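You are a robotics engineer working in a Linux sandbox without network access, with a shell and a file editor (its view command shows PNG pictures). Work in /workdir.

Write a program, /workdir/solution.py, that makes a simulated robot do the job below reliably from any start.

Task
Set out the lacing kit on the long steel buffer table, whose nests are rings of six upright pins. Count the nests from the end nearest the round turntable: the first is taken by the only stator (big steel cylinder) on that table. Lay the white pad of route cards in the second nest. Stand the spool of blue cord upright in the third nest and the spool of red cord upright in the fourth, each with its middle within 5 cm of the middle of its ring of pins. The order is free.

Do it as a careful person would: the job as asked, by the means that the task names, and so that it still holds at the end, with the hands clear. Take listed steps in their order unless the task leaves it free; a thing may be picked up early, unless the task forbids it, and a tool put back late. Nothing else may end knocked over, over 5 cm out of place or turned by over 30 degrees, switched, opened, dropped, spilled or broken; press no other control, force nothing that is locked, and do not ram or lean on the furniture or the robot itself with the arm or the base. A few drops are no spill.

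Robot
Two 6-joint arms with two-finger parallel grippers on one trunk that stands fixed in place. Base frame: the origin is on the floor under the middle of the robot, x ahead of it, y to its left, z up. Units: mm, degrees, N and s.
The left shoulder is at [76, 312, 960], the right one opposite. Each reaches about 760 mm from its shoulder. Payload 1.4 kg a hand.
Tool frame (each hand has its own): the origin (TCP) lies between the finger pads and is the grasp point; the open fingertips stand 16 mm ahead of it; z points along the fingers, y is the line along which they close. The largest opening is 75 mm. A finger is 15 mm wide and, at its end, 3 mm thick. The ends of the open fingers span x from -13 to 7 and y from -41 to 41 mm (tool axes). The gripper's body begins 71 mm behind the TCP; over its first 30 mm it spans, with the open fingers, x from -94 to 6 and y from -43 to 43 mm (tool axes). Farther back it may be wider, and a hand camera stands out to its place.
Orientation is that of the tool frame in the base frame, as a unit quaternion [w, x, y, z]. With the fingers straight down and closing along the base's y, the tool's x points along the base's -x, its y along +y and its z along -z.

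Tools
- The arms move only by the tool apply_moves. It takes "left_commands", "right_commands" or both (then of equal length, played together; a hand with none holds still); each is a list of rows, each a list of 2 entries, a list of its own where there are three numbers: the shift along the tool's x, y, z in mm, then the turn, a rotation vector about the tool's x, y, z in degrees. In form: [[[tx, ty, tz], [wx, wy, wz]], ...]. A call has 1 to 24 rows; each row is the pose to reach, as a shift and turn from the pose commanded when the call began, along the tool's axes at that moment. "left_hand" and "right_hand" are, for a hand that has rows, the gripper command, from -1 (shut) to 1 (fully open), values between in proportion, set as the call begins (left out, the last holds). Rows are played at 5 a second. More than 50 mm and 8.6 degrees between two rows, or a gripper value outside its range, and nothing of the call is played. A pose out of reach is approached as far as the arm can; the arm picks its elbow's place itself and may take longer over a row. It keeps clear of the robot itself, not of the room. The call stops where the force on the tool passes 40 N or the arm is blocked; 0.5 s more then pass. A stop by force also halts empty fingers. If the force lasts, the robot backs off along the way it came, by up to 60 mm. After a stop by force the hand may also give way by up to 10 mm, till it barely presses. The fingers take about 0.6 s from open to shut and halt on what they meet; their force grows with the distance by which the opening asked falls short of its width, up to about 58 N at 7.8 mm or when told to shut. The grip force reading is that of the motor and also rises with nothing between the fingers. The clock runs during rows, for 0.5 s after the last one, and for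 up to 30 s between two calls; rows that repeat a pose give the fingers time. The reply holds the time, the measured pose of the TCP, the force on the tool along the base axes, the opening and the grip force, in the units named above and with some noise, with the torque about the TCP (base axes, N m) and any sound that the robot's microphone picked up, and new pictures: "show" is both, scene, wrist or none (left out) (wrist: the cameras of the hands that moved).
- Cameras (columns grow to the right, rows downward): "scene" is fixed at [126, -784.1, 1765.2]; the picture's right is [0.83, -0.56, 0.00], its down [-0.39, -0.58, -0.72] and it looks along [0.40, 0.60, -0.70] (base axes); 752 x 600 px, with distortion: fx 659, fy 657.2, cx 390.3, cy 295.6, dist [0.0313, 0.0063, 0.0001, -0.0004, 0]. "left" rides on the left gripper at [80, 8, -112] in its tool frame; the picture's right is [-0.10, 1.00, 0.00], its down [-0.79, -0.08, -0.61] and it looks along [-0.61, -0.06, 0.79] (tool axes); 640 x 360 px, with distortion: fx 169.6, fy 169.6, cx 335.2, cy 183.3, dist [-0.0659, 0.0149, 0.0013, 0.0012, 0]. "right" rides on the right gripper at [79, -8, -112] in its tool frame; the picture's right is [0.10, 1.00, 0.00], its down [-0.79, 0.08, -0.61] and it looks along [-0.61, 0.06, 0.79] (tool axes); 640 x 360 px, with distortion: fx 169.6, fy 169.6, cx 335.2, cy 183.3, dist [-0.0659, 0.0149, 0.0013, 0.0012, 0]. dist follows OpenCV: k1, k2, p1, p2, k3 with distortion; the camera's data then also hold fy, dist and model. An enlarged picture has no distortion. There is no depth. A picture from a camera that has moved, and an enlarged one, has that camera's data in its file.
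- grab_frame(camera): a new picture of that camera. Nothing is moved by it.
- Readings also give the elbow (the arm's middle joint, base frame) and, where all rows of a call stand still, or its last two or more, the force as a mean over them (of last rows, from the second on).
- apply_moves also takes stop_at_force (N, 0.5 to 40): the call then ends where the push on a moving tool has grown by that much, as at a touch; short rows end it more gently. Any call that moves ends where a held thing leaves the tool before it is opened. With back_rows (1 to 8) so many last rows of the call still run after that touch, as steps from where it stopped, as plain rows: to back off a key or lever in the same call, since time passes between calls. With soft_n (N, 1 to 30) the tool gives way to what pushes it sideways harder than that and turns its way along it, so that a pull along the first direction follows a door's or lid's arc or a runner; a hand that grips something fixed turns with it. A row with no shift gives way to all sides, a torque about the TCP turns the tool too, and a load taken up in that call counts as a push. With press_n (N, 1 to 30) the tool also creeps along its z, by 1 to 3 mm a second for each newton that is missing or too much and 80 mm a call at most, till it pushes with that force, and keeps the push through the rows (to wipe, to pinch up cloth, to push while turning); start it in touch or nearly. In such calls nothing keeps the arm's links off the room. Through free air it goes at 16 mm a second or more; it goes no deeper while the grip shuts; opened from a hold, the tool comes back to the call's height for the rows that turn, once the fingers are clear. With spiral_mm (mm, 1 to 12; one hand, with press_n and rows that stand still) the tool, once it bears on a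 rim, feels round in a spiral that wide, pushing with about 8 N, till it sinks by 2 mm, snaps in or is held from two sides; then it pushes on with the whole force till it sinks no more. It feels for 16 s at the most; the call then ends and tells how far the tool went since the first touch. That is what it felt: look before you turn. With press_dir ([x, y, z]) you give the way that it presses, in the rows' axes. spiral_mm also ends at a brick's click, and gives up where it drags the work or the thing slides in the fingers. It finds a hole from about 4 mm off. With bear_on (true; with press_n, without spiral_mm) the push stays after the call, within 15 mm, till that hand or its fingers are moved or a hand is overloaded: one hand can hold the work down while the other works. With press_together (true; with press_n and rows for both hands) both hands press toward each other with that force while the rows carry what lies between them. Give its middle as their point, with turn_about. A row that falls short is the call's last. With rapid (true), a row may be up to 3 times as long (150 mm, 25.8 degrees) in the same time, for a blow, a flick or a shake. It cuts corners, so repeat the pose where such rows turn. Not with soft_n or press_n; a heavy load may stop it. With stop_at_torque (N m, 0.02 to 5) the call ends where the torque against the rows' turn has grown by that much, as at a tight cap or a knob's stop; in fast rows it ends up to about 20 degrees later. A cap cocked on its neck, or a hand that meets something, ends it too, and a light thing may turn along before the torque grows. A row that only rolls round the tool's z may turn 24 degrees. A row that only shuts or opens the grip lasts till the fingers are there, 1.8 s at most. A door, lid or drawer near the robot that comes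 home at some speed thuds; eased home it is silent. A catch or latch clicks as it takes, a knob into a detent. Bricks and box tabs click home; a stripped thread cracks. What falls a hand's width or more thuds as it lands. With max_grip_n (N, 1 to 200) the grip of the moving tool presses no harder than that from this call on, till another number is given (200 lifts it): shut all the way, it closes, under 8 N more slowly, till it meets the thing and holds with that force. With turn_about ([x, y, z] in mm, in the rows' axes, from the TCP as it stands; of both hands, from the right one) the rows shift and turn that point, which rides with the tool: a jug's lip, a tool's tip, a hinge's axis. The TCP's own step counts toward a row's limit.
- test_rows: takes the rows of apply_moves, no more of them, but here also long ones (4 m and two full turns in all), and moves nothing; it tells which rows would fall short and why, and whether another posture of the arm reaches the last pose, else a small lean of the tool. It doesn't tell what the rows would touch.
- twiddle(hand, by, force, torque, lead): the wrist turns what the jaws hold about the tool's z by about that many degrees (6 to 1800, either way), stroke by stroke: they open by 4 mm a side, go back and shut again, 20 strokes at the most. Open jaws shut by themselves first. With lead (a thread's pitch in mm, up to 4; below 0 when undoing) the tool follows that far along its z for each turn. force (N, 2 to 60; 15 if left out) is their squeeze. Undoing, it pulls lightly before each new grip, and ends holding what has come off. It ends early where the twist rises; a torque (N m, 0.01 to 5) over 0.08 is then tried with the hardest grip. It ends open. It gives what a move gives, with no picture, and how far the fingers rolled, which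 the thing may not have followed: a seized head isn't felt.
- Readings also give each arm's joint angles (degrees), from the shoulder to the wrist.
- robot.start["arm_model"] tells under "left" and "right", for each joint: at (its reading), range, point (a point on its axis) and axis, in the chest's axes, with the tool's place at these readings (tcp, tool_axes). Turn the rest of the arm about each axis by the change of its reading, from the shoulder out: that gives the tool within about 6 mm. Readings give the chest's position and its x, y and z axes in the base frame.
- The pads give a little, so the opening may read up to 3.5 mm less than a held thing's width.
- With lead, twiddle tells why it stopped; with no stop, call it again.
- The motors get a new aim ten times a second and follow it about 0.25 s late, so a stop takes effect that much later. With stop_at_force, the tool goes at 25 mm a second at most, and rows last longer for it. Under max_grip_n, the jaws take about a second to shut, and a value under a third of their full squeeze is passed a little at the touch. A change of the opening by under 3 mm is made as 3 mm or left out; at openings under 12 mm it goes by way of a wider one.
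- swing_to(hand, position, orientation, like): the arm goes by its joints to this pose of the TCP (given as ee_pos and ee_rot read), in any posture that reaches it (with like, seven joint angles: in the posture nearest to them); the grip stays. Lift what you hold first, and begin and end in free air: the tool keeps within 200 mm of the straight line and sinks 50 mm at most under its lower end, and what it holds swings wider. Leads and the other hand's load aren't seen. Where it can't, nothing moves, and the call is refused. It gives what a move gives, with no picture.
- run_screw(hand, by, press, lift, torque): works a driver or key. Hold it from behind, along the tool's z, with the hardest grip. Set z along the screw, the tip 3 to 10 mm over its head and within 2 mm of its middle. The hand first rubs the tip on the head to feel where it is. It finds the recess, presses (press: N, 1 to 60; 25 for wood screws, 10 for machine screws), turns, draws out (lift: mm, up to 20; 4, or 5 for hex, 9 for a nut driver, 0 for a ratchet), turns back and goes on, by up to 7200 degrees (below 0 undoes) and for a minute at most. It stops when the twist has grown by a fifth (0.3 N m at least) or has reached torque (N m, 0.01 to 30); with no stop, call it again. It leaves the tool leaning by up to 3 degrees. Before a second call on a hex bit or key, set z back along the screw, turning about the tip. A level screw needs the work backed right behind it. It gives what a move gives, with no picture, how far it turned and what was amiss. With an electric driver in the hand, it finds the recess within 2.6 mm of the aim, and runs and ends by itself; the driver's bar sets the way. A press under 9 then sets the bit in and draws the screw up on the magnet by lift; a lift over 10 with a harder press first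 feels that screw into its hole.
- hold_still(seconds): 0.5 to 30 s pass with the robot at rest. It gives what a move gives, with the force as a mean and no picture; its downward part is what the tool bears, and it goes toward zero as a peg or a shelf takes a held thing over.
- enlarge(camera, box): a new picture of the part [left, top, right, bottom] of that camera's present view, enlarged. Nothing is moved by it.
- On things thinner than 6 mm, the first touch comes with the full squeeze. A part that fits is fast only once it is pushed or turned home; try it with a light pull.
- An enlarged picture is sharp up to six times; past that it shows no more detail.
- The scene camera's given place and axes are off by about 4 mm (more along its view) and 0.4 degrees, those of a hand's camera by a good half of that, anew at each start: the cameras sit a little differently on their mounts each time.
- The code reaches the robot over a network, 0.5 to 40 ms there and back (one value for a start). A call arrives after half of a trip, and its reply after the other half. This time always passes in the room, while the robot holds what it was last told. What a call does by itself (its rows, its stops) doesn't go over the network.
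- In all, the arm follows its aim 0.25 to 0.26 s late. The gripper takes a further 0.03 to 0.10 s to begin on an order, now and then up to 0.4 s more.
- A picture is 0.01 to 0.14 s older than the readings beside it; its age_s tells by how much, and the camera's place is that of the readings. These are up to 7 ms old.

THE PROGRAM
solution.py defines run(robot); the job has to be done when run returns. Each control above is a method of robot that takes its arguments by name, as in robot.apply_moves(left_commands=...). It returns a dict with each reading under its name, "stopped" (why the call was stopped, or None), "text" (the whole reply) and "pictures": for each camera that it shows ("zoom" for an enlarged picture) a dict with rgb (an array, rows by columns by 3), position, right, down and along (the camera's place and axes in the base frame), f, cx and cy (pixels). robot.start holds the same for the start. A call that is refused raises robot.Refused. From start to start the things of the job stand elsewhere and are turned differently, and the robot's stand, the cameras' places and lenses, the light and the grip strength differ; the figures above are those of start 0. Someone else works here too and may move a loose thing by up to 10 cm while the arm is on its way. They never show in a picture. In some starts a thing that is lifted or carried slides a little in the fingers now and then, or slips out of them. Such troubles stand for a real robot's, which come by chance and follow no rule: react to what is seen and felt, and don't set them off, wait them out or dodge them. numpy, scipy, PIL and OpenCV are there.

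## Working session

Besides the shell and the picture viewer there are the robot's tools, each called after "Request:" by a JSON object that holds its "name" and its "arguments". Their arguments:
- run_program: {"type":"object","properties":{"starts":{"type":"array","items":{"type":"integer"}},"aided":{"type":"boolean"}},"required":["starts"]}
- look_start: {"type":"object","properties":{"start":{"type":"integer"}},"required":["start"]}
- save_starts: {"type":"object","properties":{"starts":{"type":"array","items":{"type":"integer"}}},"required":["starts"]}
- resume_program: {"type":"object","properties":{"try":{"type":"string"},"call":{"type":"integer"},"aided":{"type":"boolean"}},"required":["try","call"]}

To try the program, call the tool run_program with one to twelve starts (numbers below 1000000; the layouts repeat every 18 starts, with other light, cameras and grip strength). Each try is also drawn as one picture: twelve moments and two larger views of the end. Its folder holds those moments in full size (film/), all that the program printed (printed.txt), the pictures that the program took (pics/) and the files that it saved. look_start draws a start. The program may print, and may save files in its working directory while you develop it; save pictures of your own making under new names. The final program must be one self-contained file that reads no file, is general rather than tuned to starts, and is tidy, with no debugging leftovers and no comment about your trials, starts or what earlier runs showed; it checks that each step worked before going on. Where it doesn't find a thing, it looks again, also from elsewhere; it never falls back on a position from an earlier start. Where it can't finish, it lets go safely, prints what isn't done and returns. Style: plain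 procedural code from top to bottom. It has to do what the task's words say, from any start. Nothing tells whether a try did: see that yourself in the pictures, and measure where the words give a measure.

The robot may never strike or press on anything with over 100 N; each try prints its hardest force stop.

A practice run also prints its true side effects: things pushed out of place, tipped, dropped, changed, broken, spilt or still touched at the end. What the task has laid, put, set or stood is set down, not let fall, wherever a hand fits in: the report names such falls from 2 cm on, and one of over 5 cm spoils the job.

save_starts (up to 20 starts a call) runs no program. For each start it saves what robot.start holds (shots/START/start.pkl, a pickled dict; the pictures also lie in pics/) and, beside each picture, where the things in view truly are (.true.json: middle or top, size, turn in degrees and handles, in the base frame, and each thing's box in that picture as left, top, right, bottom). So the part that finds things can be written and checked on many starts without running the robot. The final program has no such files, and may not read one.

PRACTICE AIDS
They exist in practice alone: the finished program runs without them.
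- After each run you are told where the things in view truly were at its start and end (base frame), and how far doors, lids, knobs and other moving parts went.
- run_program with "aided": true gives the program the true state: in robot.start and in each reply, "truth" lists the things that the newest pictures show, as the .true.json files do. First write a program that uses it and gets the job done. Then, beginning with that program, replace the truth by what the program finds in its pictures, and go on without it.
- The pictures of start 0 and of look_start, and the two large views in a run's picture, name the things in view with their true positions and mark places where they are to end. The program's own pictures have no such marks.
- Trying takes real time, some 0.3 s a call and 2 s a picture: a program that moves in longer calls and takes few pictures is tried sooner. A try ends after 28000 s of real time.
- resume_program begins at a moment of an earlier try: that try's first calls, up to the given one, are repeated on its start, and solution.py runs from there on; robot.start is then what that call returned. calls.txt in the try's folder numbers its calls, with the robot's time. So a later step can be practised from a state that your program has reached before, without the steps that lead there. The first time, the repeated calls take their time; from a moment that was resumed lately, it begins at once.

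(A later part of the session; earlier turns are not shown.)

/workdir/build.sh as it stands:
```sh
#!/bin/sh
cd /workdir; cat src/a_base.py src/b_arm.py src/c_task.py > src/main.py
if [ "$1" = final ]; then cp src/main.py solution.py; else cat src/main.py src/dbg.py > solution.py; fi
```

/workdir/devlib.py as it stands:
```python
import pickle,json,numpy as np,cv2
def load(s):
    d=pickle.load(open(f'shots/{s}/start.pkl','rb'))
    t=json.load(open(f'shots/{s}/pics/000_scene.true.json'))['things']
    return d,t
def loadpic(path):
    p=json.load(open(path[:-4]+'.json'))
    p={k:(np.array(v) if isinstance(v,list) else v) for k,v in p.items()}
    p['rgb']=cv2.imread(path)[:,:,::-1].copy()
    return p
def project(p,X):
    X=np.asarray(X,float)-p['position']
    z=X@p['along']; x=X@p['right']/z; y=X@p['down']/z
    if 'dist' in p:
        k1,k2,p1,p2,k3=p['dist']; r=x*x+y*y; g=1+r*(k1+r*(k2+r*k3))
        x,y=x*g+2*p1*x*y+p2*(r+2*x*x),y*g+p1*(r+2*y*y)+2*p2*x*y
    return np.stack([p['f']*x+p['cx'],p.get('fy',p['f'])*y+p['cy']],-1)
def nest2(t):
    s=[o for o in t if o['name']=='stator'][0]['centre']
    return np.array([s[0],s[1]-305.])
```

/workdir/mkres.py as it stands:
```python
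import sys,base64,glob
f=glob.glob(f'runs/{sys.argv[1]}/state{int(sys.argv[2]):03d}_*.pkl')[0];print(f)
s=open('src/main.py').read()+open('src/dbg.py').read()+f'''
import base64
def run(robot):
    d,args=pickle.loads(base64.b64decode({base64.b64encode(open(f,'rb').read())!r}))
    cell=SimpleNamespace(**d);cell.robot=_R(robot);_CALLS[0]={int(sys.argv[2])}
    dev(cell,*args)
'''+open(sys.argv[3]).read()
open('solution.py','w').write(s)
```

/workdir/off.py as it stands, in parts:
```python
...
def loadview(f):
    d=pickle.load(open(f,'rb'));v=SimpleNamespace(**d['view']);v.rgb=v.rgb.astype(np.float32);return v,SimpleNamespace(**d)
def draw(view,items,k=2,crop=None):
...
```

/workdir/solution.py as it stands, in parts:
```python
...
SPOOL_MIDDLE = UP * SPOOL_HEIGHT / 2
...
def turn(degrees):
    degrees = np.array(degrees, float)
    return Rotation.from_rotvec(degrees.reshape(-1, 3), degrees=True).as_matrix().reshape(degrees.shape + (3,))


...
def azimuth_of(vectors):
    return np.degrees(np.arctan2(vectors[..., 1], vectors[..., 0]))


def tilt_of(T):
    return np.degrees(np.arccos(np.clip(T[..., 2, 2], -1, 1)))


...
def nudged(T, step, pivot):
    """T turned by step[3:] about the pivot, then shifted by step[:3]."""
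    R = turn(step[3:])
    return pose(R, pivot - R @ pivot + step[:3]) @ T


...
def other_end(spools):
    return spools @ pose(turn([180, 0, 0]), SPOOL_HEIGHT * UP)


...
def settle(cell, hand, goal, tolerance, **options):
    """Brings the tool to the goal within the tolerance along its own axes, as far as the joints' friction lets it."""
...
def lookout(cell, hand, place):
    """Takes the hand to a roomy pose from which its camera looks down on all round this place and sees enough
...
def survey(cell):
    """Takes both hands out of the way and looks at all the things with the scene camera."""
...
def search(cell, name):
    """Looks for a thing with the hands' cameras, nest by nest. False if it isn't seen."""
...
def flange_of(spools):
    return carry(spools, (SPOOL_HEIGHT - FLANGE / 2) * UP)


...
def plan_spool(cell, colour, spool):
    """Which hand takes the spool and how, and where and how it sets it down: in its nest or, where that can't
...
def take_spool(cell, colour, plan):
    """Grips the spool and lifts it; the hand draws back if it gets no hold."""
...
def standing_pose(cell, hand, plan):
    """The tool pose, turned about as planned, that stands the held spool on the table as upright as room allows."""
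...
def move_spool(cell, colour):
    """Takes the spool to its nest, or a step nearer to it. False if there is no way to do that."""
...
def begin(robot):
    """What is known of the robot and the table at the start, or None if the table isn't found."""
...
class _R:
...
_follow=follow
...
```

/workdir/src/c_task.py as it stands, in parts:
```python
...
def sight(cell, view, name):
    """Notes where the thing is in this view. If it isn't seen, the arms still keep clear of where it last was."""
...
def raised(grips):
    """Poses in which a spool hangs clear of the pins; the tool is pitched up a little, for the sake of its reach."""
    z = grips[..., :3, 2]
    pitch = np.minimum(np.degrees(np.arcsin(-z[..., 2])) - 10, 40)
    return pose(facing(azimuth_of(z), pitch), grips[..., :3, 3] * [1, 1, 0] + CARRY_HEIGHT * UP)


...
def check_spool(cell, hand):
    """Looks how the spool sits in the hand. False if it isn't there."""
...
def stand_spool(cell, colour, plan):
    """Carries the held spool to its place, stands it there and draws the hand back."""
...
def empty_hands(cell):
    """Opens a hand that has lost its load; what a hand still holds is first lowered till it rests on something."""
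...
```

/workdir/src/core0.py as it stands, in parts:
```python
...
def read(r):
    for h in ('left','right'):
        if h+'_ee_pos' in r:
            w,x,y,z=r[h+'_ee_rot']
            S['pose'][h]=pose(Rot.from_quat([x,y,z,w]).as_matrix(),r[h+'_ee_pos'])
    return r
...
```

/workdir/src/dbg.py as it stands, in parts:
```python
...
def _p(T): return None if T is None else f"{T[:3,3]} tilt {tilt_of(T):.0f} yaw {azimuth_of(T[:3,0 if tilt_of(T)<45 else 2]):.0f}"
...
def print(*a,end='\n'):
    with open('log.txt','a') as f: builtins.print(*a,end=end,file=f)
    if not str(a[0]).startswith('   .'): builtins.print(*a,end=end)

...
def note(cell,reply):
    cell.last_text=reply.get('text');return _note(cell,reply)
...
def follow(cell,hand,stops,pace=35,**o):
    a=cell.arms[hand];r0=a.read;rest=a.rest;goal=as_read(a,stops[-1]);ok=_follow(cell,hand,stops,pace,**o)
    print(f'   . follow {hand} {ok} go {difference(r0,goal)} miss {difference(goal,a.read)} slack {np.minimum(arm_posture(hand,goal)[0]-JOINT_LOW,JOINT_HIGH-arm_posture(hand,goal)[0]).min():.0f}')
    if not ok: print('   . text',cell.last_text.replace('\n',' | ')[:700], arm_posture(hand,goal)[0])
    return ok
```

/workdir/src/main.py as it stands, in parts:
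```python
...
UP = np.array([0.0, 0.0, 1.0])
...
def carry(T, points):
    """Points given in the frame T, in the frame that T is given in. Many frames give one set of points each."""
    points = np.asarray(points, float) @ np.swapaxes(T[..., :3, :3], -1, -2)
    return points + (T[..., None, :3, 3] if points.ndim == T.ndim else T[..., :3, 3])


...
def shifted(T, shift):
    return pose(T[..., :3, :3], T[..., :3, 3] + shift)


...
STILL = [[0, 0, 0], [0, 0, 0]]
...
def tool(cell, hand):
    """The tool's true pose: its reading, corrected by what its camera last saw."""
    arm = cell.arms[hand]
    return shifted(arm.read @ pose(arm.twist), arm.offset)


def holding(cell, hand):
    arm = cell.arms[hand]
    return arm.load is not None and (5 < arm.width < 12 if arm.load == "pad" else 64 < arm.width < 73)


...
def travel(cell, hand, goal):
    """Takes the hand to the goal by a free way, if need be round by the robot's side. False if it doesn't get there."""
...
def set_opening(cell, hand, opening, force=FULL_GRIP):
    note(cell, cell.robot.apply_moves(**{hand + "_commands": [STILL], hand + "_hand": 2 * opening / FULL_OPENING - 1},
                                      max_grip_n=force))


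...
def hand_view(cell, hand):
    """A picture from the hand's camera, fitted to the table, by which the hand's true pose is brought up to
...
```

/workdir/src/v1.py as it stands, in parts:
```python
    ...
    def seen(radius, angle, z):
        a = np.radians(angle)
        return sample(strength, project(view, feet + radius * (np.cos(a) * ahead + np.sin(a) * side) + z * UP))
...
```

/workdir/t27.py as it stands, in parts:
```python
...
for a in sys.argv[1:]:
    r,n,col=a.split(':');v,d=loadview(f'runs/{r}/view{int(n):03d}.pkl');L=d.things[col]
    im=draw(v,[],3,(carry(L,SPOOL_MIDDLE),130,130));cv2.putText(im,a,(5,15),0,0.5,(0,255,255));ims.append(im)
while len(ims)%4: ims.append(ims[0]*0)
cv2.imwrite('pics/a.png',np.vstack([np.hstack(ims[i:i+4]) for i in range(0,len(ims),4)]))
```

```bash
cd /workdir && grep -l -i -E "slipped|left the tool" runs/0[012]*/printed.txt runs/03*/printed.txt | tr '\n' ' '; echo; grep -B3 -A12 "fell short" runs/031_start58/log.txt | cut -c1-260; grep -A22 "take_hold" runs/031_start63/log.txt | grep -E "take_hold|stopped|find (red|blue)|follow right False" | cut -c1-200
```

```text
runs/009_start5/printed.txt runs/010_start5/printed.txt runs/011_start5/printed.txt runs/012_start2/printed.txt runs/013_start14/printed.txt runs/013_start2/printed.txt runs/020_start11/printed.txt runs/020_start14/printed.txt runs/020_start5/printed.txt runs/020_start8/printed.txt runs/023_start11/printed.txt runs/024_start20/printed.txt runs/028_start1/printed.txt runs/028_start10/printed.txt runs/028_start15/printed.txt runs/028_start3/printed.txt runs/028_start5/printed.txt runs/028_start9/printed.txt runs/031_start61/printed.txt runs/031_start63/printed.txt 
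   . lower_onto_table False [ 7.6  2.2 15.2]
   . stand_spool at call 59
   . plan_route ends 5 27 least 6
The right arm stopped: it fell short
   . follow right False go [-17.8  -5.5  74.4  -0.7 -10.6  -0.4] miss [ -0.8  -3.6 -66.4  -2.2  11.8  -0.3] slack 77
   . text time_s: 116.8 | left_ee_pos: [237.7, 504.3, 1137.3] | left_ee_rot: [0.472, -0.369, 0.774, 0.204] | left_contact_force: [-0.4, -1.2, 0.0] | left_wrist_torque: [-0.01, 0.0, -0.02] | left_gripper_width: 75.0 | left_grip_force: 0.2 | left_joint angles: [
   . stand_spool at call 60
   . plan_route ends 16 27 least 17
   . follow right True go [  0.8   3.6  66.4   2.2 -11.8   0.3] miss [-5.8  1.3  0.1  0.4  0.8  0.3] slack 77
   . view015   . hand_view right True tool [ 533.8 -197.7 1149. ] off [-2.4 -4.5 -7.2] tw [-0.5  1.6  2.4] w 65.9
   . check_spool True flange [ 12.5   0.8 -21.7] [ 539.6 -198.6 1072.5] tilt 23 yaw -47
   . follow right True go [ 22.7   3.9 -58.4  -2.6  22.9   0.2] miss [-0.   1.2  3.3 -0.1 -0.2  0.4] slack 51
   . view016   . hand_view right True tool [ 555.7 -191.2 1096.1] off [-3.2 -3.  -4.6] tw [-0.5  1.6  2.4] w 65.9
   . check_spool True flange [ 12.   -0.1 -15.1] [ 533.1 -194.9 1019.9] tilt 3 yaw -43
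   . follow right True go [ -4.9  -3.  -21.8  -0.3  -2.9  -0.3] miss [ 4.   2.6  4.4  0.8 -0.9  0. ] slack 62
   . follow right True go [-4.  -2.6 -6.4 -0.8  0.9 -0. ] miss [ 3.6  2.3  5.9  0.7 -1.4  0.4] slack 62
   . take_hold True w 68.4 f 16.2 at [ 511.1 -224.9 1060.9] inhand [40.6  0.1 46.1]
The right arm stopped: stopped in row 7 (right hand): the held thing left the tool; the commanded pose is now the measured one
   . follow right False go [  0.    0.   89.1  -0.7 -10.    0.3] miss [  3.8  -0.5 -26.5   0.3   4.3  -0.3] slack 35
   . find red [ 511.7 -227.9  999.3] tilt 0 yaw -0 rel [ 39.9 -31.7  -0.7]
   . find blue [ 441.1  135.8 1000.3] tilt 0 yaw 0 rel [-32.4  26.6   0.3]
   . find red [ 510.3 -229.6  999.1] tilt 0 yaw 0 rel [ 38.6 -33.4  -0.9]
   . find red [ 510.6 -229.8  998.7] tilt 0 yaw -0 rel [ 38.9 -33.7  -1.3]
   . take_hold True w 68.0 f 16.4 at [ 511.4 -228.8 1059.9] inhand [38.   0.2 45.8]
   . find red [ 472.9 -504.1  999.7] tilt 0 yaw 0 rel [ 2.5 -3.1 -0.3]
   . find red [ 475.4 -501.5 1000.5] tilt 0 yaw 0 rel [ 4.9 -0.5  0.5]
   . find blue [ 441.6  136.  1000.8] tilt 0 yaw -0 rel [-31.9  26.9   0.8]
   . take_hold True w 68.0 f 15.6 at [ 443.1  139.  1062.3] inhand [54.  -1.3 30.1]
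The right arm stopped: stopped in row 18 (right hand): the held thing left the tool; the commanded pose is now the measured one
   . follow right False go [  32.3 -337.5    8.4    0.3   -1.1  -58.8] miss [-12.   41.   16.1   3.1  -2.9  12. ] slack 40
   . find red [ 474.7 -502.5 1000. ] tilt 0 yaw -0 rel [ 4.3 -1.5 -0. ]
   . find blue [ 487.2 -166.1 1034.7] tilt 90 yaw -18 rel [15.1 29.9 34.7]
   . find blue [ 486.  -168.4 1032.6] tilt 90 yaw -18 rel [14.  27.6 32.6]
   . take_hold True w 69.1 f 7.6 at [ 555.7 -189.5 1025.1] inhand [ 45.    0.1 -58.1]
   . find blue [ 471.5 -195.9  998.8] tilt 0 yaw -0 rel [-0.4  0.  -1.2]
   . find red [ 475.4 -501.4 1000.5] tilt 0 yaw 0 rel [ 4.9 -0.4  0.5]
   . find blue [ 473.2 -194.2  999.3] tilt 0 yaw -0 rel [ 1.3  1.8 -0.7]
   . take_hold True w 8.8 f 53.6 at [ 437.7  285.4 1209.4] inhand [-25.    0.4  70.4]
   . find red [ 474.7 -502.6  999.8] tilt 0 yaw 0 rel [ 4.2 -1.6 -0.2]
   . find blue [ 472.9 -194.6  998.9] tilt 0 yaw 0 rel [ 1.   1.4 -1.1]
```

```bash
cd /workdir && grep -n "" runs/031_start58/log.txt | sed -n '/takes the blue/,/lower_onto_table True/p' | cut -c1-200 | tail -42; sed -n '55,75p' runs/031_start58/calls.txt | cut -c1-200
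```

```text
72:   . view011   . hand_view right True tool [ 510.1   75.1 1085.2] off [-1.4 -9.1 -8.1] tw [-0.5  1.6  2.4] w 75.0
73:   . find blue [ 535.7  110.7 1000.3] tilt 0 yaw -0 rel [3.5 3.9 0.3]
74:   . follow right True go [ 6.7 10.4 -5.8  0.   0.5  0.1] miss [ 0.2 -0.5 -2.9 -0.2  0.   0.2] slack 66
75:   . view012   . hand_view right True tool [ 517.7   85.  1077.1] off [-0.7 -9.1 -7.5] tw [-0.5  1.9  2.6] w 75.0
76:   . find blue [538.7 114.5 998.4] tilt 0 yaw -0 rel [ 6.5  7.7 -1.6]
77:   . follow right True go [-0.8  0.6 -0.  -0.  -0.  -0. ] miss [ 0.2  0.1  0.1 -0.   0.1  0. ] slack 67
78:   . follow right True go [ 25.8  34.3 -16.8   0.3  -0.5  -0.3] miss [ 0.2 -0.1 -0.1  0.1 -0.1  0.5] slack 53
79:   . take_hold True w 67.4 f 16.0 at [ 543.6  120.4 1060.5] inhand [59.4  0.3 18.7]
80:   . follow right True go [ 0.   0.  89.5  8.1 -5.9 -0. ] miss [  2.5   2.8 -36.2  -3.2   3.7  -0.3] slack 44
81:   . follow right True go [-2.5 -2.8 36.2  3.2 -3.7  0.3] miss [  1.1   2.  -18.   -1.6   2.1  -0.1] slack 44
82:   . follow right True go [-1.1 -2.  18.   1.6 -2.1  0.1] miss [ 0.6  1.8 -8.8 -0.7  1.  -0.1] slack 44
83:   . stand_spool at call 49
84:   . plan_route ends 19 27 least 22
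85:   . follow right True go [  -5.3 -319.     8.8    0.2   -1.1  -40.8] miss [-1.7 -0.5 -8.6  1.5  0.8  0.4] slack 77
86:   . view013   . hand_view right True tool [ 534.9 -190.3 1140.9] off [-3.  -2.3 -7.8] tw [-0.7  1.4  2.3] w 67.0
87:   . check_spool True flange [ -6.   -0.2 -14.9] [ 537.7 -189.6 1076.1] tilt 12 yaw -44
88:   . follow right True go [  7.6  -5.3 -58.9  -3.   11.8  -0.4] miss [-1.4  0.6  8.9  1.2 -1.2  0.2] slack 75
89:   . view014   . hand_view right True tool [ 541.3 -195.7 1092. ] off [-3.  -2.3 -5.9] tw [-0.6  1.5  2.4] w 66.2
90:   . check_spool True flange [ -5.2  -0.2 -23. ] [ 528.8 -200.6 1030.6] tilt 4 yaw -46
91:   . follow right True go [  7.7   2.2 -34.6   0.3   4.2   0.1] miss [ 3.1  0.6 20.6  0.8 -3.7 -0.2] slack 76
92:   . follow right True go [ -3.1  -0.6 -22.6  -0.8   3.7   0.2] miss [ 3.8  1.  22.1  0.7 -3.7 -0.2] slack 77
93:   . follow right True go [ -3.8  -1.  -24.1  -0.7   3.7   0.2] miss [ 5.1  1.1 23.4  0.7 -3.9  0. ] slack 77
94:   . follow right True go [ -5.1  -1.1 -25.4  -0.7   3.9  -0. ] miss [ 6.3  1.5 25.3  0.9 -4.4 -0.1] slack 77
95:   . follow right True go [ -6.3  -1.5 -25.3  -0.9   4.4   0.1] miss [ 7.4  2.4 24.5  1.  -4.6 -0. ] slack 77
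96:   . follow right True go [ -7.4  -2.4 -24.5  -1.    4.6   0. ] miss [ 7.6  2.2 24.2  1.  -4.6 -0. ] slack 77
97:   . lower_onto_table False [ 7.6  2.2 15.2]
98:   . stand_spool at call 59
99:   . plan_route ends 5 27 least 6
100:The right arm stopped: it fell short
101:   . follow right False go [-17.8  -5.5  74.4  -0.7 -10.6  -0.4] miss [ -0.8  -3.6 -66.4  -2.2  11.8  -0.3] slack 77
102:   . text time_s: 116.8 | left_ee_pos: [237.7, 504.3, 1137.3] | left_ee_rot: [0.472, -0.369, 0.774, 0.204] | left_contact_force: [-0.4, -1.2, 0.0] | left_wrist_torque: [-0.01, 0.0, -0.02] | left_g
103:   . stand_spool at call 60
104:   . plan_route ends 16 27 least 17
105:   . follow right True go [  0.8   3.6  66.4   2.2 -11.8   0.3] miss [-5.8  1.3  0.1  0.4  0.8  0.3] slack 77
106:   . view015   . hand_view right True tool [ 533.8 -197.7 1149. ] off [-2.4 -4.5 -7.2] tw [-0.5  1.6  2.4] w 65.9
107:   . check_spool True flange [ 12.5   0.8 -21.7] [ 539.6 -198.6 1072.5] tilt 23 yaw -47
108:   . follow right True go [ 22.7   3.9 -58.4  -2.6  22.9   0.2] miss [-0.   1.2  3.3 -0.1 -0.2  0.4] slack 51
109:   . view016   . hand_view right True tool [ 555.7 -191.2 1096.1] off [-3.2 -3.  -4.6] tw [-0.5  1.6  2.4] w 65.9
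110:   . check_spool True flange [ 12.   -0.1 -15.1] [ 533.1 -194.9 1019.9] tilt 3 yaw -43
111:   . follow right True go [ -4.9  -3.  -21.8  -0.3  -2.9  -0.3] miss [ 4.   2.6  4.4  0.8 -0.9  0. ] slack 62
112:   . follow right True go [-4.  -2.6 -6.4 -0.8  0.9 -0. ] miss [ 3.6  2.3  5.9  0.7 -1.4  0.4] slack 62
113:   . lower_onto_table True [3.6 2.3 0.9]
55 108.1 s apply_moves
56 109.3 s apply_moves
57 110.4 s apply_moves
58 111.5 s apply_moves
59 112.7 s apply_moves
60 116.8 s apply_moves
61 120.4 s apply_moves
62 121.2 s apply_moves
63 123.8 s apply_moves
64 124.6 s apply_moves
65 127.0 s apply_moves
66 127.8 s apply_moves
67 128.7 s apply_moves
68 131.1 s apply_moves
69 131.8 s apply_moves
70 134.9 s apply_moves
71 135.0 s grab_frame
72 137.7 s apply_moves
73 141.3 s apply_moves
74 142.0 s apply_moves
75 145.0 s apply_moves
```

```bash
cd /workdir && cat > t29.py <<'E'
exec(open('off.py').read())
ims=[]
for a in sys.argv[1:]:
    r,n=a.split(':');v,d=loadview(f'runs/{r}/view{int(n):03d}.pkl')
    im=draw(v,[(d.table,table_outline,(0,255,0))],1);im=cv2.resize(im,None,fx=1.2,fy=1.2);cv2.putText(im,a,(5,15),0,0.5,(0,255,255));ims.append(im)
while len(ims)%2: ims.append(ims[0]*0)
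cv2.imwrite('pics/a.png',np.vstack([np.hstack(ims[i:i+2]) for i in range(0,len(ims),2)]))
E
python t29.py 031_start58:13 031_start58:14 031_start58:15 031_start58:16; grep "\. text" runs/031_start58/log.txt | cut -c1-900
```

```text
   . text time_s: 116.8 | left_ee_pos: [237.7, 504.3, 1137.3] | left_ee_rot: [0.472, -0.369, 0.774, 0.204] | left_contact_force: [-0.4, -1.2, 0.0] | left_wrist_torque: [-0.01, 0.0, -0.02] | left_gripper_width: 75.0 | left_grip_force: 0.2 | left_joint angles: [-49.7, -37.9, 0.0, 113.0, 42.9, 89.3, 1.7] | left_elbow: [-31.8, 191.8, 1168.1] | right_ee_pos: [541.0, -198.1, 1089.5] | right_ee_rot: [0.539, -0.1, 0.835, 0.043] | right_contact_force: [7.3, -0.1, 3.0] | right_wrist_torque: [-0.04, 0.19, -0.04] | right_gripper_width: 65.9 | right_grip_force: 16.0 | right_joint angles: [12.5, 4.2, 0.0, 98.1, 12.3, 91.0, -1.8] | right_elbow: [98.0, -290.9, 1222.9] | right joints allow a turn about the tool's z of [13.  -0.5 98.1  4.9 -1.4 -2.2]
```

View /workdir/pics/a.png

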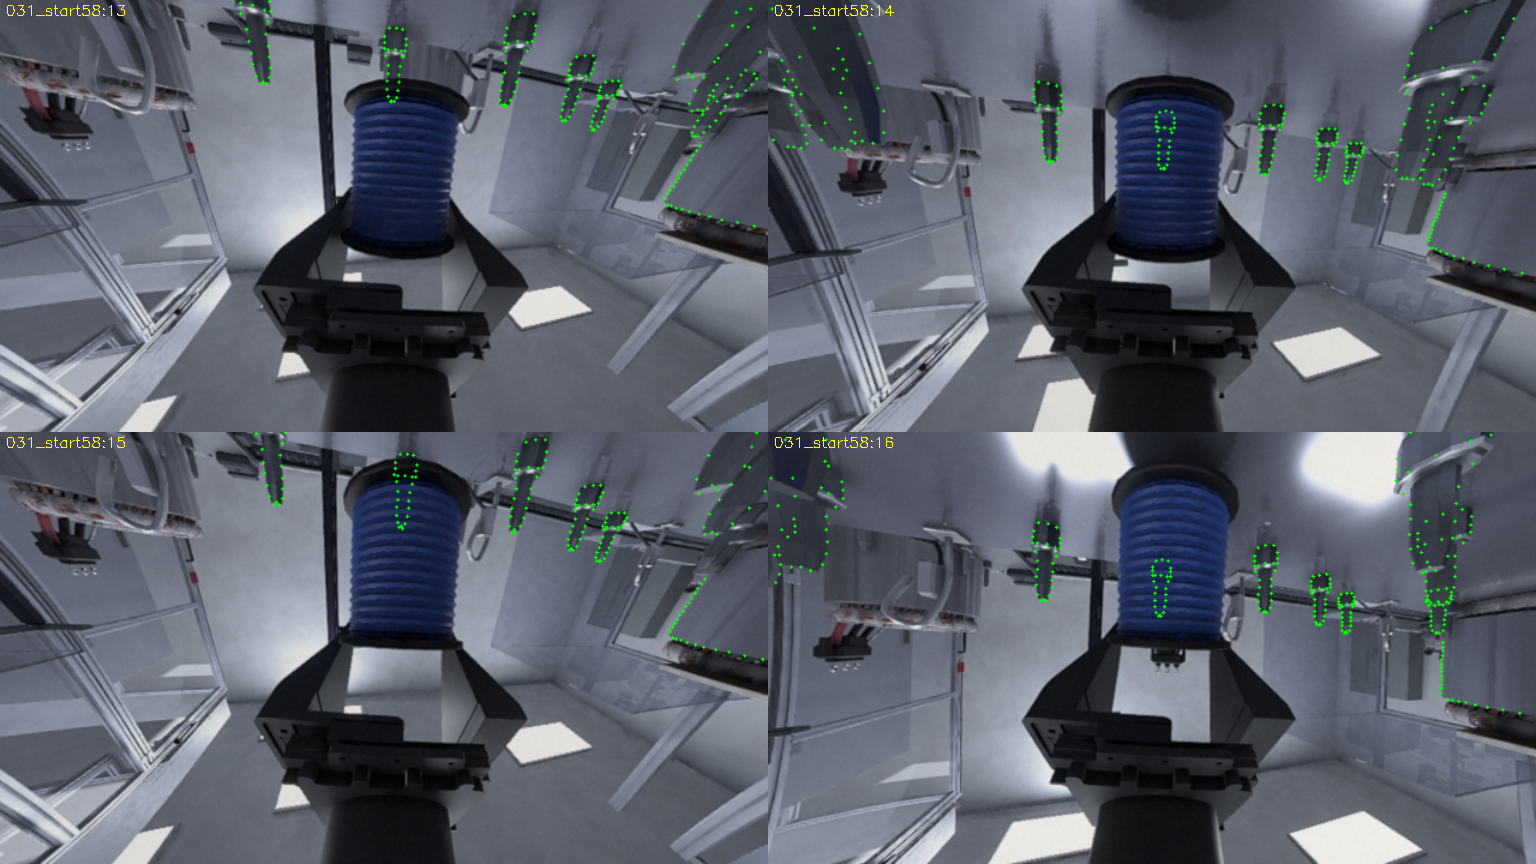

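```bash
cd /workdir && cat > d2.py <<'E'
def lower_onto_table(cell,hand,goal):
    arm=cell.arms[hand]
    follow(cell,hand,[shifted(goal,14*UP)],5)
    print('goal',goal[:3,3],'at',tool(cell,hand)[:3,3])
    for k in range(3):
        down=(-arm.read[2,:3]).tolist()
        r=note(cell,cell.robot.apply_moves(**{hand+'_commands':[STILL]*8},press_n=3,press_dir=down))
        print('press',tool(cell,hand)[:3,3]-goal[:3,3],r['stopped'],r[hand+'_contact_force'],r['time_s'],r['text'][-300:].replace('\n',' | ') if k==0 else '')
        r=note(cell,cell.robot.hold_still(seconds=0.5))
        print('  rest',tool(cell,hand)[:3,3]-goal[:3,3],r[hand+'_contact_force'])
    arm.rest=arm.read
    check_spool(cell,hand);print(_p(tool(cell,hand)@arm.in_hand))
    set_opening(cell,hand,75);print('open',tool(cell,hand)[:3,3]-goal[:3,3])
    return True
def dev(cell,col,plan):
    stand_spool(cell,col,plan)
E
python mkres.py 031_start57 $(ls runs/031_start57/state*stand_spool.pkl | head -1 | sed 's/.*state0*//;s/_.*//') d2.py; ls runs/031_start57/state*; for r in runs/031_*; do grep -B7 lower_onto_table $r/log.txt | awk '/check_spool|hand_view/{n=0;s=""} /follow/{n++; sub(/.*miss \[/,""); s=s" "$3} /lower_onto/{print n":"s" ->"$0}' | cut -c1-100; done
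```

```text
runs/031_start57/state017_stand_spool.pkl
runs/031_start57/state001_move_spool.pkl
runs/031_start57/state017_stand_spool.pkl
runs/031_start57/state028_move_spool.pkl
runs/031_start57/state041_stand_spool.pkl
runs/031_start57/state052_move_pad.pkl
runs/031_start57/state063_lay_pad.pkl
1: 3.6 ->   . lower_onto_table True [ 5.2 -2.9  0.6]
1: 2.1 ->   . lower_onto_table True [ 2.9 -2.4 -0.9]
1: 3.1 ->   . lower_onto_table True [2.4 2.2 0.1]
2: -1.5 0.6 ->   . lower_onto_table True [ 2.  -0.8 -2.4]
2: 4.5 2.7 ->   . lower_onto_table True [ 0.1 -0.  -2.3]
1: 2.6 ->   . lower_onto_table True [ 1.6 -1.  -0.4]
2: 4. 5.9 ->   . lower_onto_table True [4.6 0.  0.9]
2: -2.8 1.1 ->   . lower_onto_table True [ 1.9  0.3 -1.9]
1: 2.2 ->   . lower_onto_table True [ 4.5 -0.2 -0.8]
1: 2.6 ->   . lower_onto_table True [ 2.  -2.  -0.4]
1: 1.3 ->   . lower_onto_table True [ 4.5  2.5 -1.7]
2: -2.8 1.1 ->   . lower_onto_table True [ 2.2 -0.7 -1.9]
2: 5.5 3.4 ->   . lower_onto_table True [ 1.6  0.8 -1.6]
2: 4.9 4.2 ->   . lower_onto_table True [ 1.3  1.4 -0.8]
2: -2.5 -2. ->   . lower_onto_table True [ 1.5  0.2 -5. ]
1: 2.2 ->   . lower_onto_table True [ 3.2  0.1 -0.8]
6: 20.6 22.1 23.4 25.3 24.5 24.2 ->   . lower_onto_table False [ 7.6  2.2 15.2]
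2: 4.4 5.9 ->   . lower_onto_table True [3.6 2.3 0.9]
2: -2.4 2.7 ->   . lower_onto_table True [ 2.2  0.  -0.3]
1: 2.1 ->   . lower_onto_table True [ 3.4 -1.9 -0.9]
1: 3. ->   . lower_onto_table True [ 0.9  1.5 -0. ]
1: 1.3 ->   . lower_onto_table True [ 1.5 -1.5 -1.7]
1: 2.1 ->   . lower_onto_table True [ 2.7 -1.5 -0.9]
2: 6. 2.8 ->   . lower_onto_table True [ 0.5 -0.3 -2.2]
1: 1.8 ->   . lower_onto_table True [ 3.5  2.8 -1.2]
2: -1.7 0.1 ->   . lower_onto_table True [ 1.3  0.2 -2.9]
2: 5.9 4.4 ->   . lower_onto_table True [ 0.6  0.4 -0.6]
2: -2.2 -1.2 ->   . lower_onto_table True [ 0.2  0.3 -4.2]
2: 5.5 3.7 ->   . lower_onto_table True [ 1.4 -0.1 -1.3]
1: 2.7 ->   . lower_onto_table True [-0.6  0.1 -0.3]
6: 9. 9.2 10.1 11.5 11. 10.6 ->   . lower_onto_table True [ 5.4 -1.8  1.6]
2: 4.3 5.7 ->   . lower_onto_table True [ 3.9 -3.3  0.7]
1: 1.2 ->   . lower_onto_table True [ 2.4 -0.5 -1.8]
1: 2.6 ->   . lower_onto_table True [ 3.2 -0.8 -0.4]
3: 4.2 6. 7.7 ->   . lower_onto_table True [ 4.3 -1.3  0.7]
2: 4.3 2.7 ->   . lower_onto_table True [ 0.6  1.  -2.3]
2: -1.7 -0.7 ->   . lower_onto_table True [ 0.9 -0.5 -3.7]
1: 2.8 ->   . lower_onto_table True [ 4.  -2.7 -0.2]
2: 6.7 4.4 ->   . lower_onto_table True [ 1.  -0.8 -0.6]
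1: 2. ->   . lower_onto_table True [ 2.7 -0.1 -1. ]
4: 7.3 8. 8.8 9.7 ->   . lower_onto_table True [ 5.1 -1.7  0.7]
```

Request:
{"name": "resume_program", "arguments": {"try": "031_start57", "call": 17}}

```text
start 57: the program ran to its end; ended at 56 s after 16 calls; force stops 0; side effects: none; picture: runs/032_start57/film.png
truly, at the start (base frame, mm): lacing cord spool middle [544.0, -220.0, 1039.0], turned 93.0 degrees; buffer table fourth nest top [532.0, -500.0, 1000.0], turned 90.0 degrees; lacing cord spool middle [562.0, 81.0, 1039.0], turned 5.0 degrees; buffer table third nest top [532.0, -195.0, 1000.0], turned 90.0 degrees; pad of route cards middle [530.0, 350.0, 1210.0], turned 90.0 degrees; buffer table second nest top [532.0, 110.0, 1000.0], turned 90.0 degrees; stator middle [532.0, 415.0, 1152.0], turned 78.0 degrees
truly, at the end (base frame, mm): lacing cord spool middle [539.0, -504.0, 1039.0], turned 61.0 degrees; buffer table fourth nest top [532.0, -500.0, 1000.0], turned 90.0 degrees; lacing cord spool middle [562.0, 81.0, 1039.0], turned 5.0 degrees; buffer table third nest top [532.0, -195.0, 1000.0], turned 90.0 degrees; pad of route cards middle [530.0, 350.0, 1210.0], turned 90.0 degrees; buffer table second nest top [532.0, 110.0, 1000.0], turned 90.0 degrees; lacing cord spool middle [532.0, -759.0, 1039.0], turned 90.0 degrees; stator middle [532.0, 415.0, 1152.0], turned 78.0 degrees
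goal [ 535.3 -499.2 1062.8] at [ 538.6 -499.5 1074. ]
press [ 4.2 -1.9 -0.6] None [9.1, -3.0, 4.7] 42.2 r_width: 68.0 | right_grip_force: 16.8 | right_joint angles: [-21.6, 21.8, 0.0, 70.4, 37.0, 96.1, 5.4] | right_elbow: [170.0, -344.0, 1205.3] | right joints allow a turn about the tool's z of: [110.0, -120.0] | chest position: [-0.1, -0.0, 960.0] | chest axes: [[1.0, 0.0, 0.0], [0.0, 1.0, 0.0], [0.0, 0.0, 1.0]]
  rest [ 4.4 -1.6 -0.8] [5.4, -2.1, 2.8]
press [ 6.3 -2.8 -1.1] None [4.9, -2.2, 4.2] 45.4 
  rest [ 6.3 -2.8 -1.1] [4.5, -2.5, 3.8]
press [ 7.6 -3.9 -1.2] None [4.3, -2.1, 5.1] 48.5 
  rest [ 7.6 -3.9 -1.2] [3.6, -2.8, 4.2]
[ 540.5 -501.1  997.8] tilt 1 yaw -36
open [ 8.1 -3.9 -0.8]
```

```bash
cd /workdir && cat > d3.py <<'E'
def dev(cell,col,plan):
    hand=plan.hand;arm=cell.arms[hand]
    if OPEN: set_opening(cell,hand,OPEN,FORCE);print('w',arm.width,'f',arm.squeeze)
    r=travel(cell,hand,raised(plan.stance));print(r,'hand',tool(cell,hand)[:3,3],'w',arm.width)
    if holding(cell,hand): check_spool(cell,hand);print('flange',carry(arm.in_hand,76*UP));return
    empty_hands(cell)
    sight(cell,hand_view(cell,hand),col);print(_p(cell.things[col]))
E
(echo "OPEN=66;FORCE=8"; cat d3.py) > d4.py; python mkres.py 031_start61 21 d4.py
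```

```text
runs/031_start61/state021_stand_spool.pkl
```

Request:
{"name": "resume_program", "arguments": {"try": "031_start61", "call": 21}}

```text
start 61: the program ran to its end; ended at 42 s after 3 calls; force stops 0; side effects: none; picture: runs/033_start61/film.png
truly, at the start (base frame, mm): lacing cord spool middle [577.0, -162.0, 1039.0], turned 8.0 degrees; buffer table fourth nest top [532.0, -500.0, 1000.0], turned 90.0 degrees; lacing cord spool middle [501.0, 51.0, 1039.0], turned 50.0 degrees; buffer table third nest top [532.0, -195.0, 1000.0], turned 90.0 degrees; pad of route cards middle [530.0, 350.0, 1210.0], turned 90.0 degrees; buffer table second nest top [532.0, 110.0, 1000.0], turned 90.0 degrees; stator middle [532.0, 415.0, 1152.0], turned 78.0 degrees
truly, at the end (base frame, mm): lacing cord spool middle [701.0, -557.0, 992.0], turned -30.0 degrees; buffer table fourth nest top [532.0, -500.0, 1000.0], turned 90.0 degrees; lacing cord spool middle [501.0, 51.0, 1039.0], turned 50.0 degrees; buffer table third nest top [532.0, -195.0, 1000.0], turned 90.0 degrees; pad of route cards middle [530.0, 350.0, 1210.0], turned 90.0 degrees; buffer table second nest top [532.0, 110.0, 1000.0], turned 90.0 degrees; lacing cord spool middle [532.0, -769.0, 1039.0], turned 90.0 degrees; stator middle [532.0, 415.0, 1152.0], turned 78.0 degrees
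w 68.7 f 8.0
The right arm stopped: stopped in row 15 (right hand): the held thing left the tool; the commanded pose is now the measured one
False hand [ 533.8 -457.8 1165. ] w 67.3
flange [ -8.1   0.3 -12.1]
```

```bash
cd /workdir && ls runs/033_start61/film runs/033_start61/pics; cat runs/033_start61/calls.txt | tail -5
```

```text
runs/033_start61/film:
00_0s.png
01_10s.png
02_10s.png
03_15s.png
04_20s.png
05_20s.png
06_26s.png
07_26s.png
08_32s.png
09_41s.png
10_41s.png
11_42s.png

runs/033_start61/pics:
031_right.json
031_right.png
20 34.6 s apply_moves
21 35.5 s apply_moves
22 36.2 s apply_moves
23 40.9 s apply_moves
24 41.7 s apply_moves
```

View /workdir/runs/033_start61/film.png

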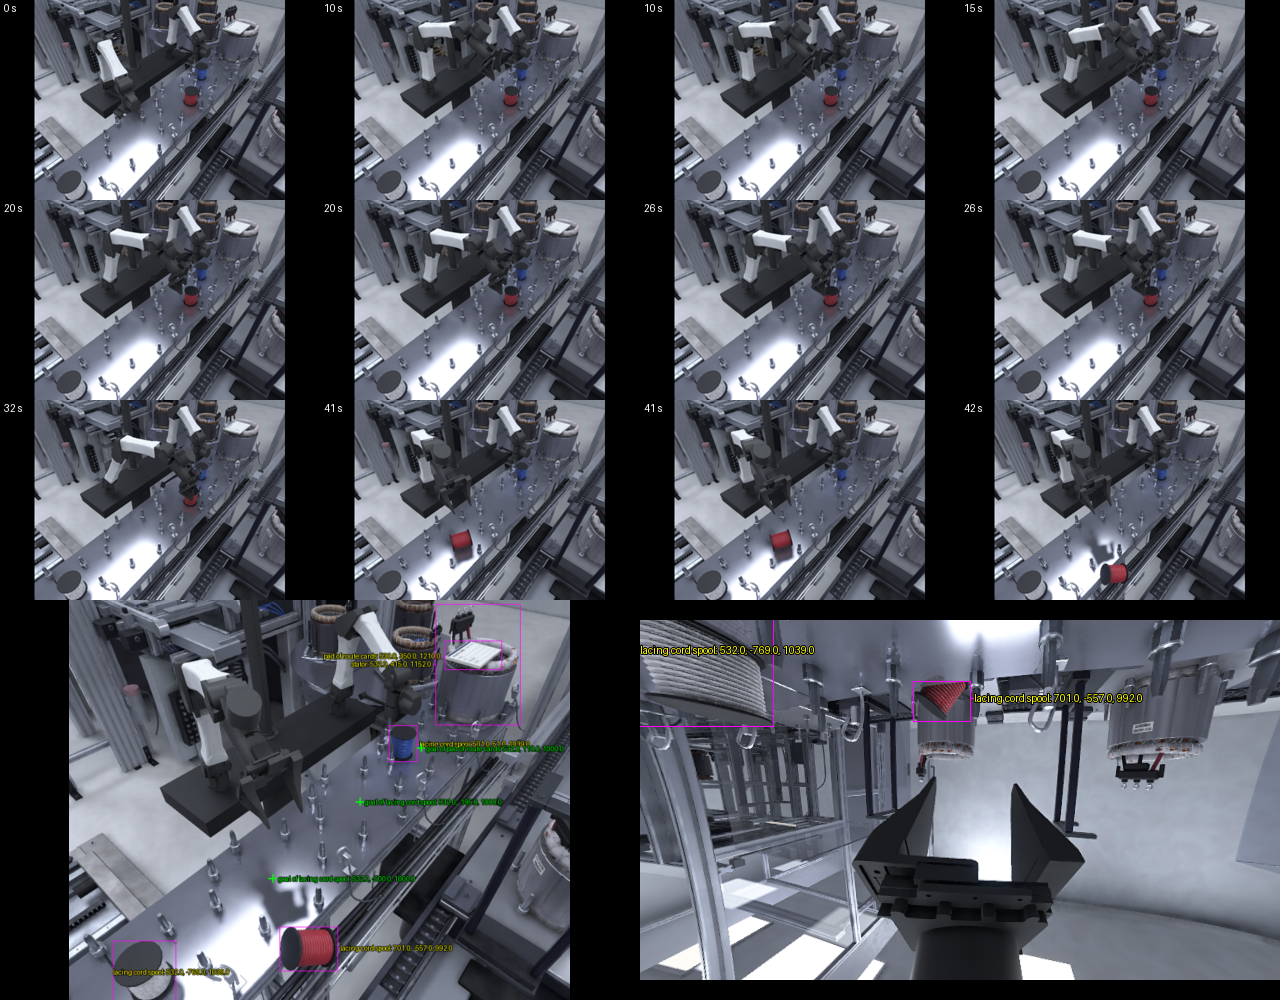

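```bash
cd /workdir && cat > x1.py <<'E'

def run(robot):
    cell=begin(_R(robot));rng=np.random.default_rng(int(abs(cell.table[0,3]*1000))%10000)
    survey(cell);col='red';n=0
    for it in range(N*2):
        if n>=N or not (cell.seen[col] or search(cell,col)): break
        plan=plan_spool(cell,col,cell.things[col]) or plan_spool(cell,col,other_end(cell.things[col]))
        if plan is None: break
        hand=plan.hand;arm=cell.arms[hand]
        if not arm.calibrated: sight(cell,lookout(cell,hand,carry(plan.spool,SPOOL_MIDDLE)),col);continue
        if tilt_of(plan.spool)>10: move_spool(cell,col);empty_hands(cell);survey(cell);continue
        take_spool(cell,col,plan)
        if holding(cell,hand) and travel(cell,hand,raised(plan.stance)) and check_spool(cell,hand):
            mode,tilt,h,pace=CASES[rng.integers(len(CASES))]
            S=standing_pose(cell,hand,plan);fl=flange_of(S@arm.in_hand)
            G=shifted(nudged(S,np.r_[0,0,0,tilt*S[:3,1]*np.sign(S[1,1])*-1],fl),h*UP)
            side=np.array([0,1.,0])
            A=shifted(G,side*(35 if pace else 0))
            follow(cell,hand,[A],15);settle(cell,hand,A,3)
            T=tool(cell,hand)@arm.in_hand
            if pace:
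                _follow(cell,hand,[shifted(A,-side*110)],pace,max_grip_n=1)
            elif mode=='open': set_opening(cell,hand,75)
            else: set_opening(cell,hand,62,1)
            cell.robot.hold_still(seconds=1);note(cell,cell.robot.hold_still(seconds=0.5))
            w=arm.width;at=tool(cell,hand)@arm.in_hand
            if holding(cell,hand): builtins.print('X still held',mode,w);set_opening(cell,hand,75)
            set_opening(cell,hand,62,20);empty_hands(cell);survey(cell);n+=1
            L=cell.things[col];az=azimuth_of(G[:3,2])
            builtins.print('X',mode,f'tilt {tilt_of(T):.0f} h {T[2,3]-1000:.0f} pace {pace} pitch {np.degrees(np.arcsin(-G[2,2])):.0f} ->',f'{tilt_of(L):.0f}' if cell.seen[col] else 'lost',((carry(L,SPOOL_MIDDLE)-carry(at,SPOOL_MIDDLE))@turn(az*UP))[:2].round())
        else:
            empty_hands(cell);survey(cell)
def print(*a,end='\n'):
    with open('log.txt','a') as f: builtins.print(*a,end=end,file=f)
E
./build.sh; (echo "N=8;CASES=[('open',0,80,0),('open',10,80,0),('loose',0,80,0),('loose',10,80,0)]"; cat x1.py) >> solution.py
```

```text
(no output)
```

Request:
{"name": "run_program", "arguments": {"starts": [57,64]}}

```text
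start 57: the program ran to its end; ended at 376 s after 259 calls; force stops 0; side effects: spool tipped; spool was dropped, not set down; lacing cord spool was let fall 8 cm into its place; picture: runs/034_start57/film.png
truly, at the start (base frame, mm): lacing cord spool middle [544.0, -220.0, 1039.0], turned 93.0 degrees; buffer table fourth nest top [532.0, -500.0, 1000.0], turned 90.0 degrees; lacing cord spool middle [562.0, 81.0, 1039.0], turned 5.0 degrees; buffer table third nest top [532.0, -195.0, 1000.0], turned 90.0 degrees; pad of route cards middle [530.0, 350.0, 1210.0], turned 90.0 degrees; buffer table second nest top [532.0, 110.0, 1000.0], turned 90.0 degrees; stator middle [532.0, 415.0, 1152.0], turned 78.0 degrees
truly, at the end (base frame, mm): lacing cord spool middle [590.0, -480.0, 1039.0], turned -14.0 degrees; buffer table fourth nest top [532.0, -500.0, 1000.0], turned 90.0 degrees; lacing cord spool middle [562.0, 81.0, 1039.0], turned 5.0 degrees; buffer table third nest top [532.0, -195.0, 1000.0], turned 90.0 degrees; pad of route cards middle [530.0, 350.0, 1210.0], turned 90.0 degrees; buffer table second nest top [532.0, 110.0, 1000.0], turned 90.0 degrees; stator middle [532.0, 415.0, 1152.0], turned 78.0 degrees; lacing cord spool middle [532.0, -759.0, 1039.0], turned 90.0 degrees
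X still held loose 68.6
X loose tilt 1 h 83 pace 0 pitch 38 -> 0 [72.  7.]
X still held loose 68.8
X loose tilt 0 h 83 pace 0 pitch 32 -> 90 [ 32. -60.]
X open tilt 0 h 82 pace 0 pitch 39 -> 0 [24. -2.]
X still held loose 68.0
X loose tilt 0 h 77 pace 0 pitch 43 -> 0 [-55.  18.]
X open tilt 1 h 82 pace 0 pitch 44 -> 0 [52. 10.]
X open tilt 10 h 83 pace 0 pitch 25 -> 0 [7. 2.]
X still held loose 67.2
X loose tilt 2 h 78 pace 0 pitch 45 -> 0 [-50. -15.]
X still held loose 68.2
X loose tilt 1 h 79 pace 0 pitch 44 -> 0 [43. 45.]

start 64: the program ran to its end; ended at 372 s after 257 calls; force stops 0; side effects: spool tipped; spool was dropped, not set down; picture: runs/034_start64/film.png
truly, at the start (base frame, mm): lacing cord spool middle [529.0, -210.0, 1039.0], turned 149.0 degrees; buffer table fourth nest top [532.0, -500.0, 1000.0], turned 90.0 degrees; lacing cord spool middle [472.0, 158.0, 1039.0], turned -57.0 degrees; pad of route cards middle [530.0, 350.0, 1210.0], turned 90.0 degrees; buffer table second nest top [532.0, 110.0, 1000.0], turned 90.0 degrees; stator middle [532.0, 415.0, 1152.0], turned 78.0 degrees
truly, at the end (base frame, mm): lacing cord spool middle [775.0, -653.0, 885.0], turned 7.0 degrees; buffer table fourth nest top [532.0, -500.0, 1000.0], turned 90.0 degrees; lacing cord spool middle [472.0, 158.0, 1039.0], turned -57.0 degrees; buffer table third nest top [532.0, -195.0, 1000.0], turned 90.0 degrees; pad of route cards middle [530.0, 350.0, 1210.0], turned 90.0 degrees; buffer table second nest top [532.0, 110.0, 1000.0], turned 90.0 degrees; stator middle [532.0, 415.0, 1152.0], turned 78.0 degrees; lacing cord spool middle [532.0, -724.0, 1039.0], turned 90.0 degrees
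X open tilt 2 h 81 pace 0 pitch 47 -> 0 [60. 15.]
X still held loose 69.0
X loose tilt 0 h 81 pace 0 pitch 39 -> 0 [-78.  -8.]
X still held loose 67.5
X loose tilt 9 h 79 pace 0 pitch 37 -> 90 [83.  3.]
X still held loose 68.0
X loose tilt 10 h 79 pace 0 pitch 37 -> 0 [61. -2.]
X still held loose 67.5
X loose tilt 10 h 81 pace 0 pitch 29 -> 0 [40.  3.]
X open tilt 10 h 81 pace 0 pitch 26 -> 0 [27.  0.]
X open tilt 10 h 81 pace 0 pitch 36 -> 0 [26. -1.]
X still held loose 68.0
X loose tilt 10 h 82 pace 0 pitch 36 -> lost [4. 1.]
```

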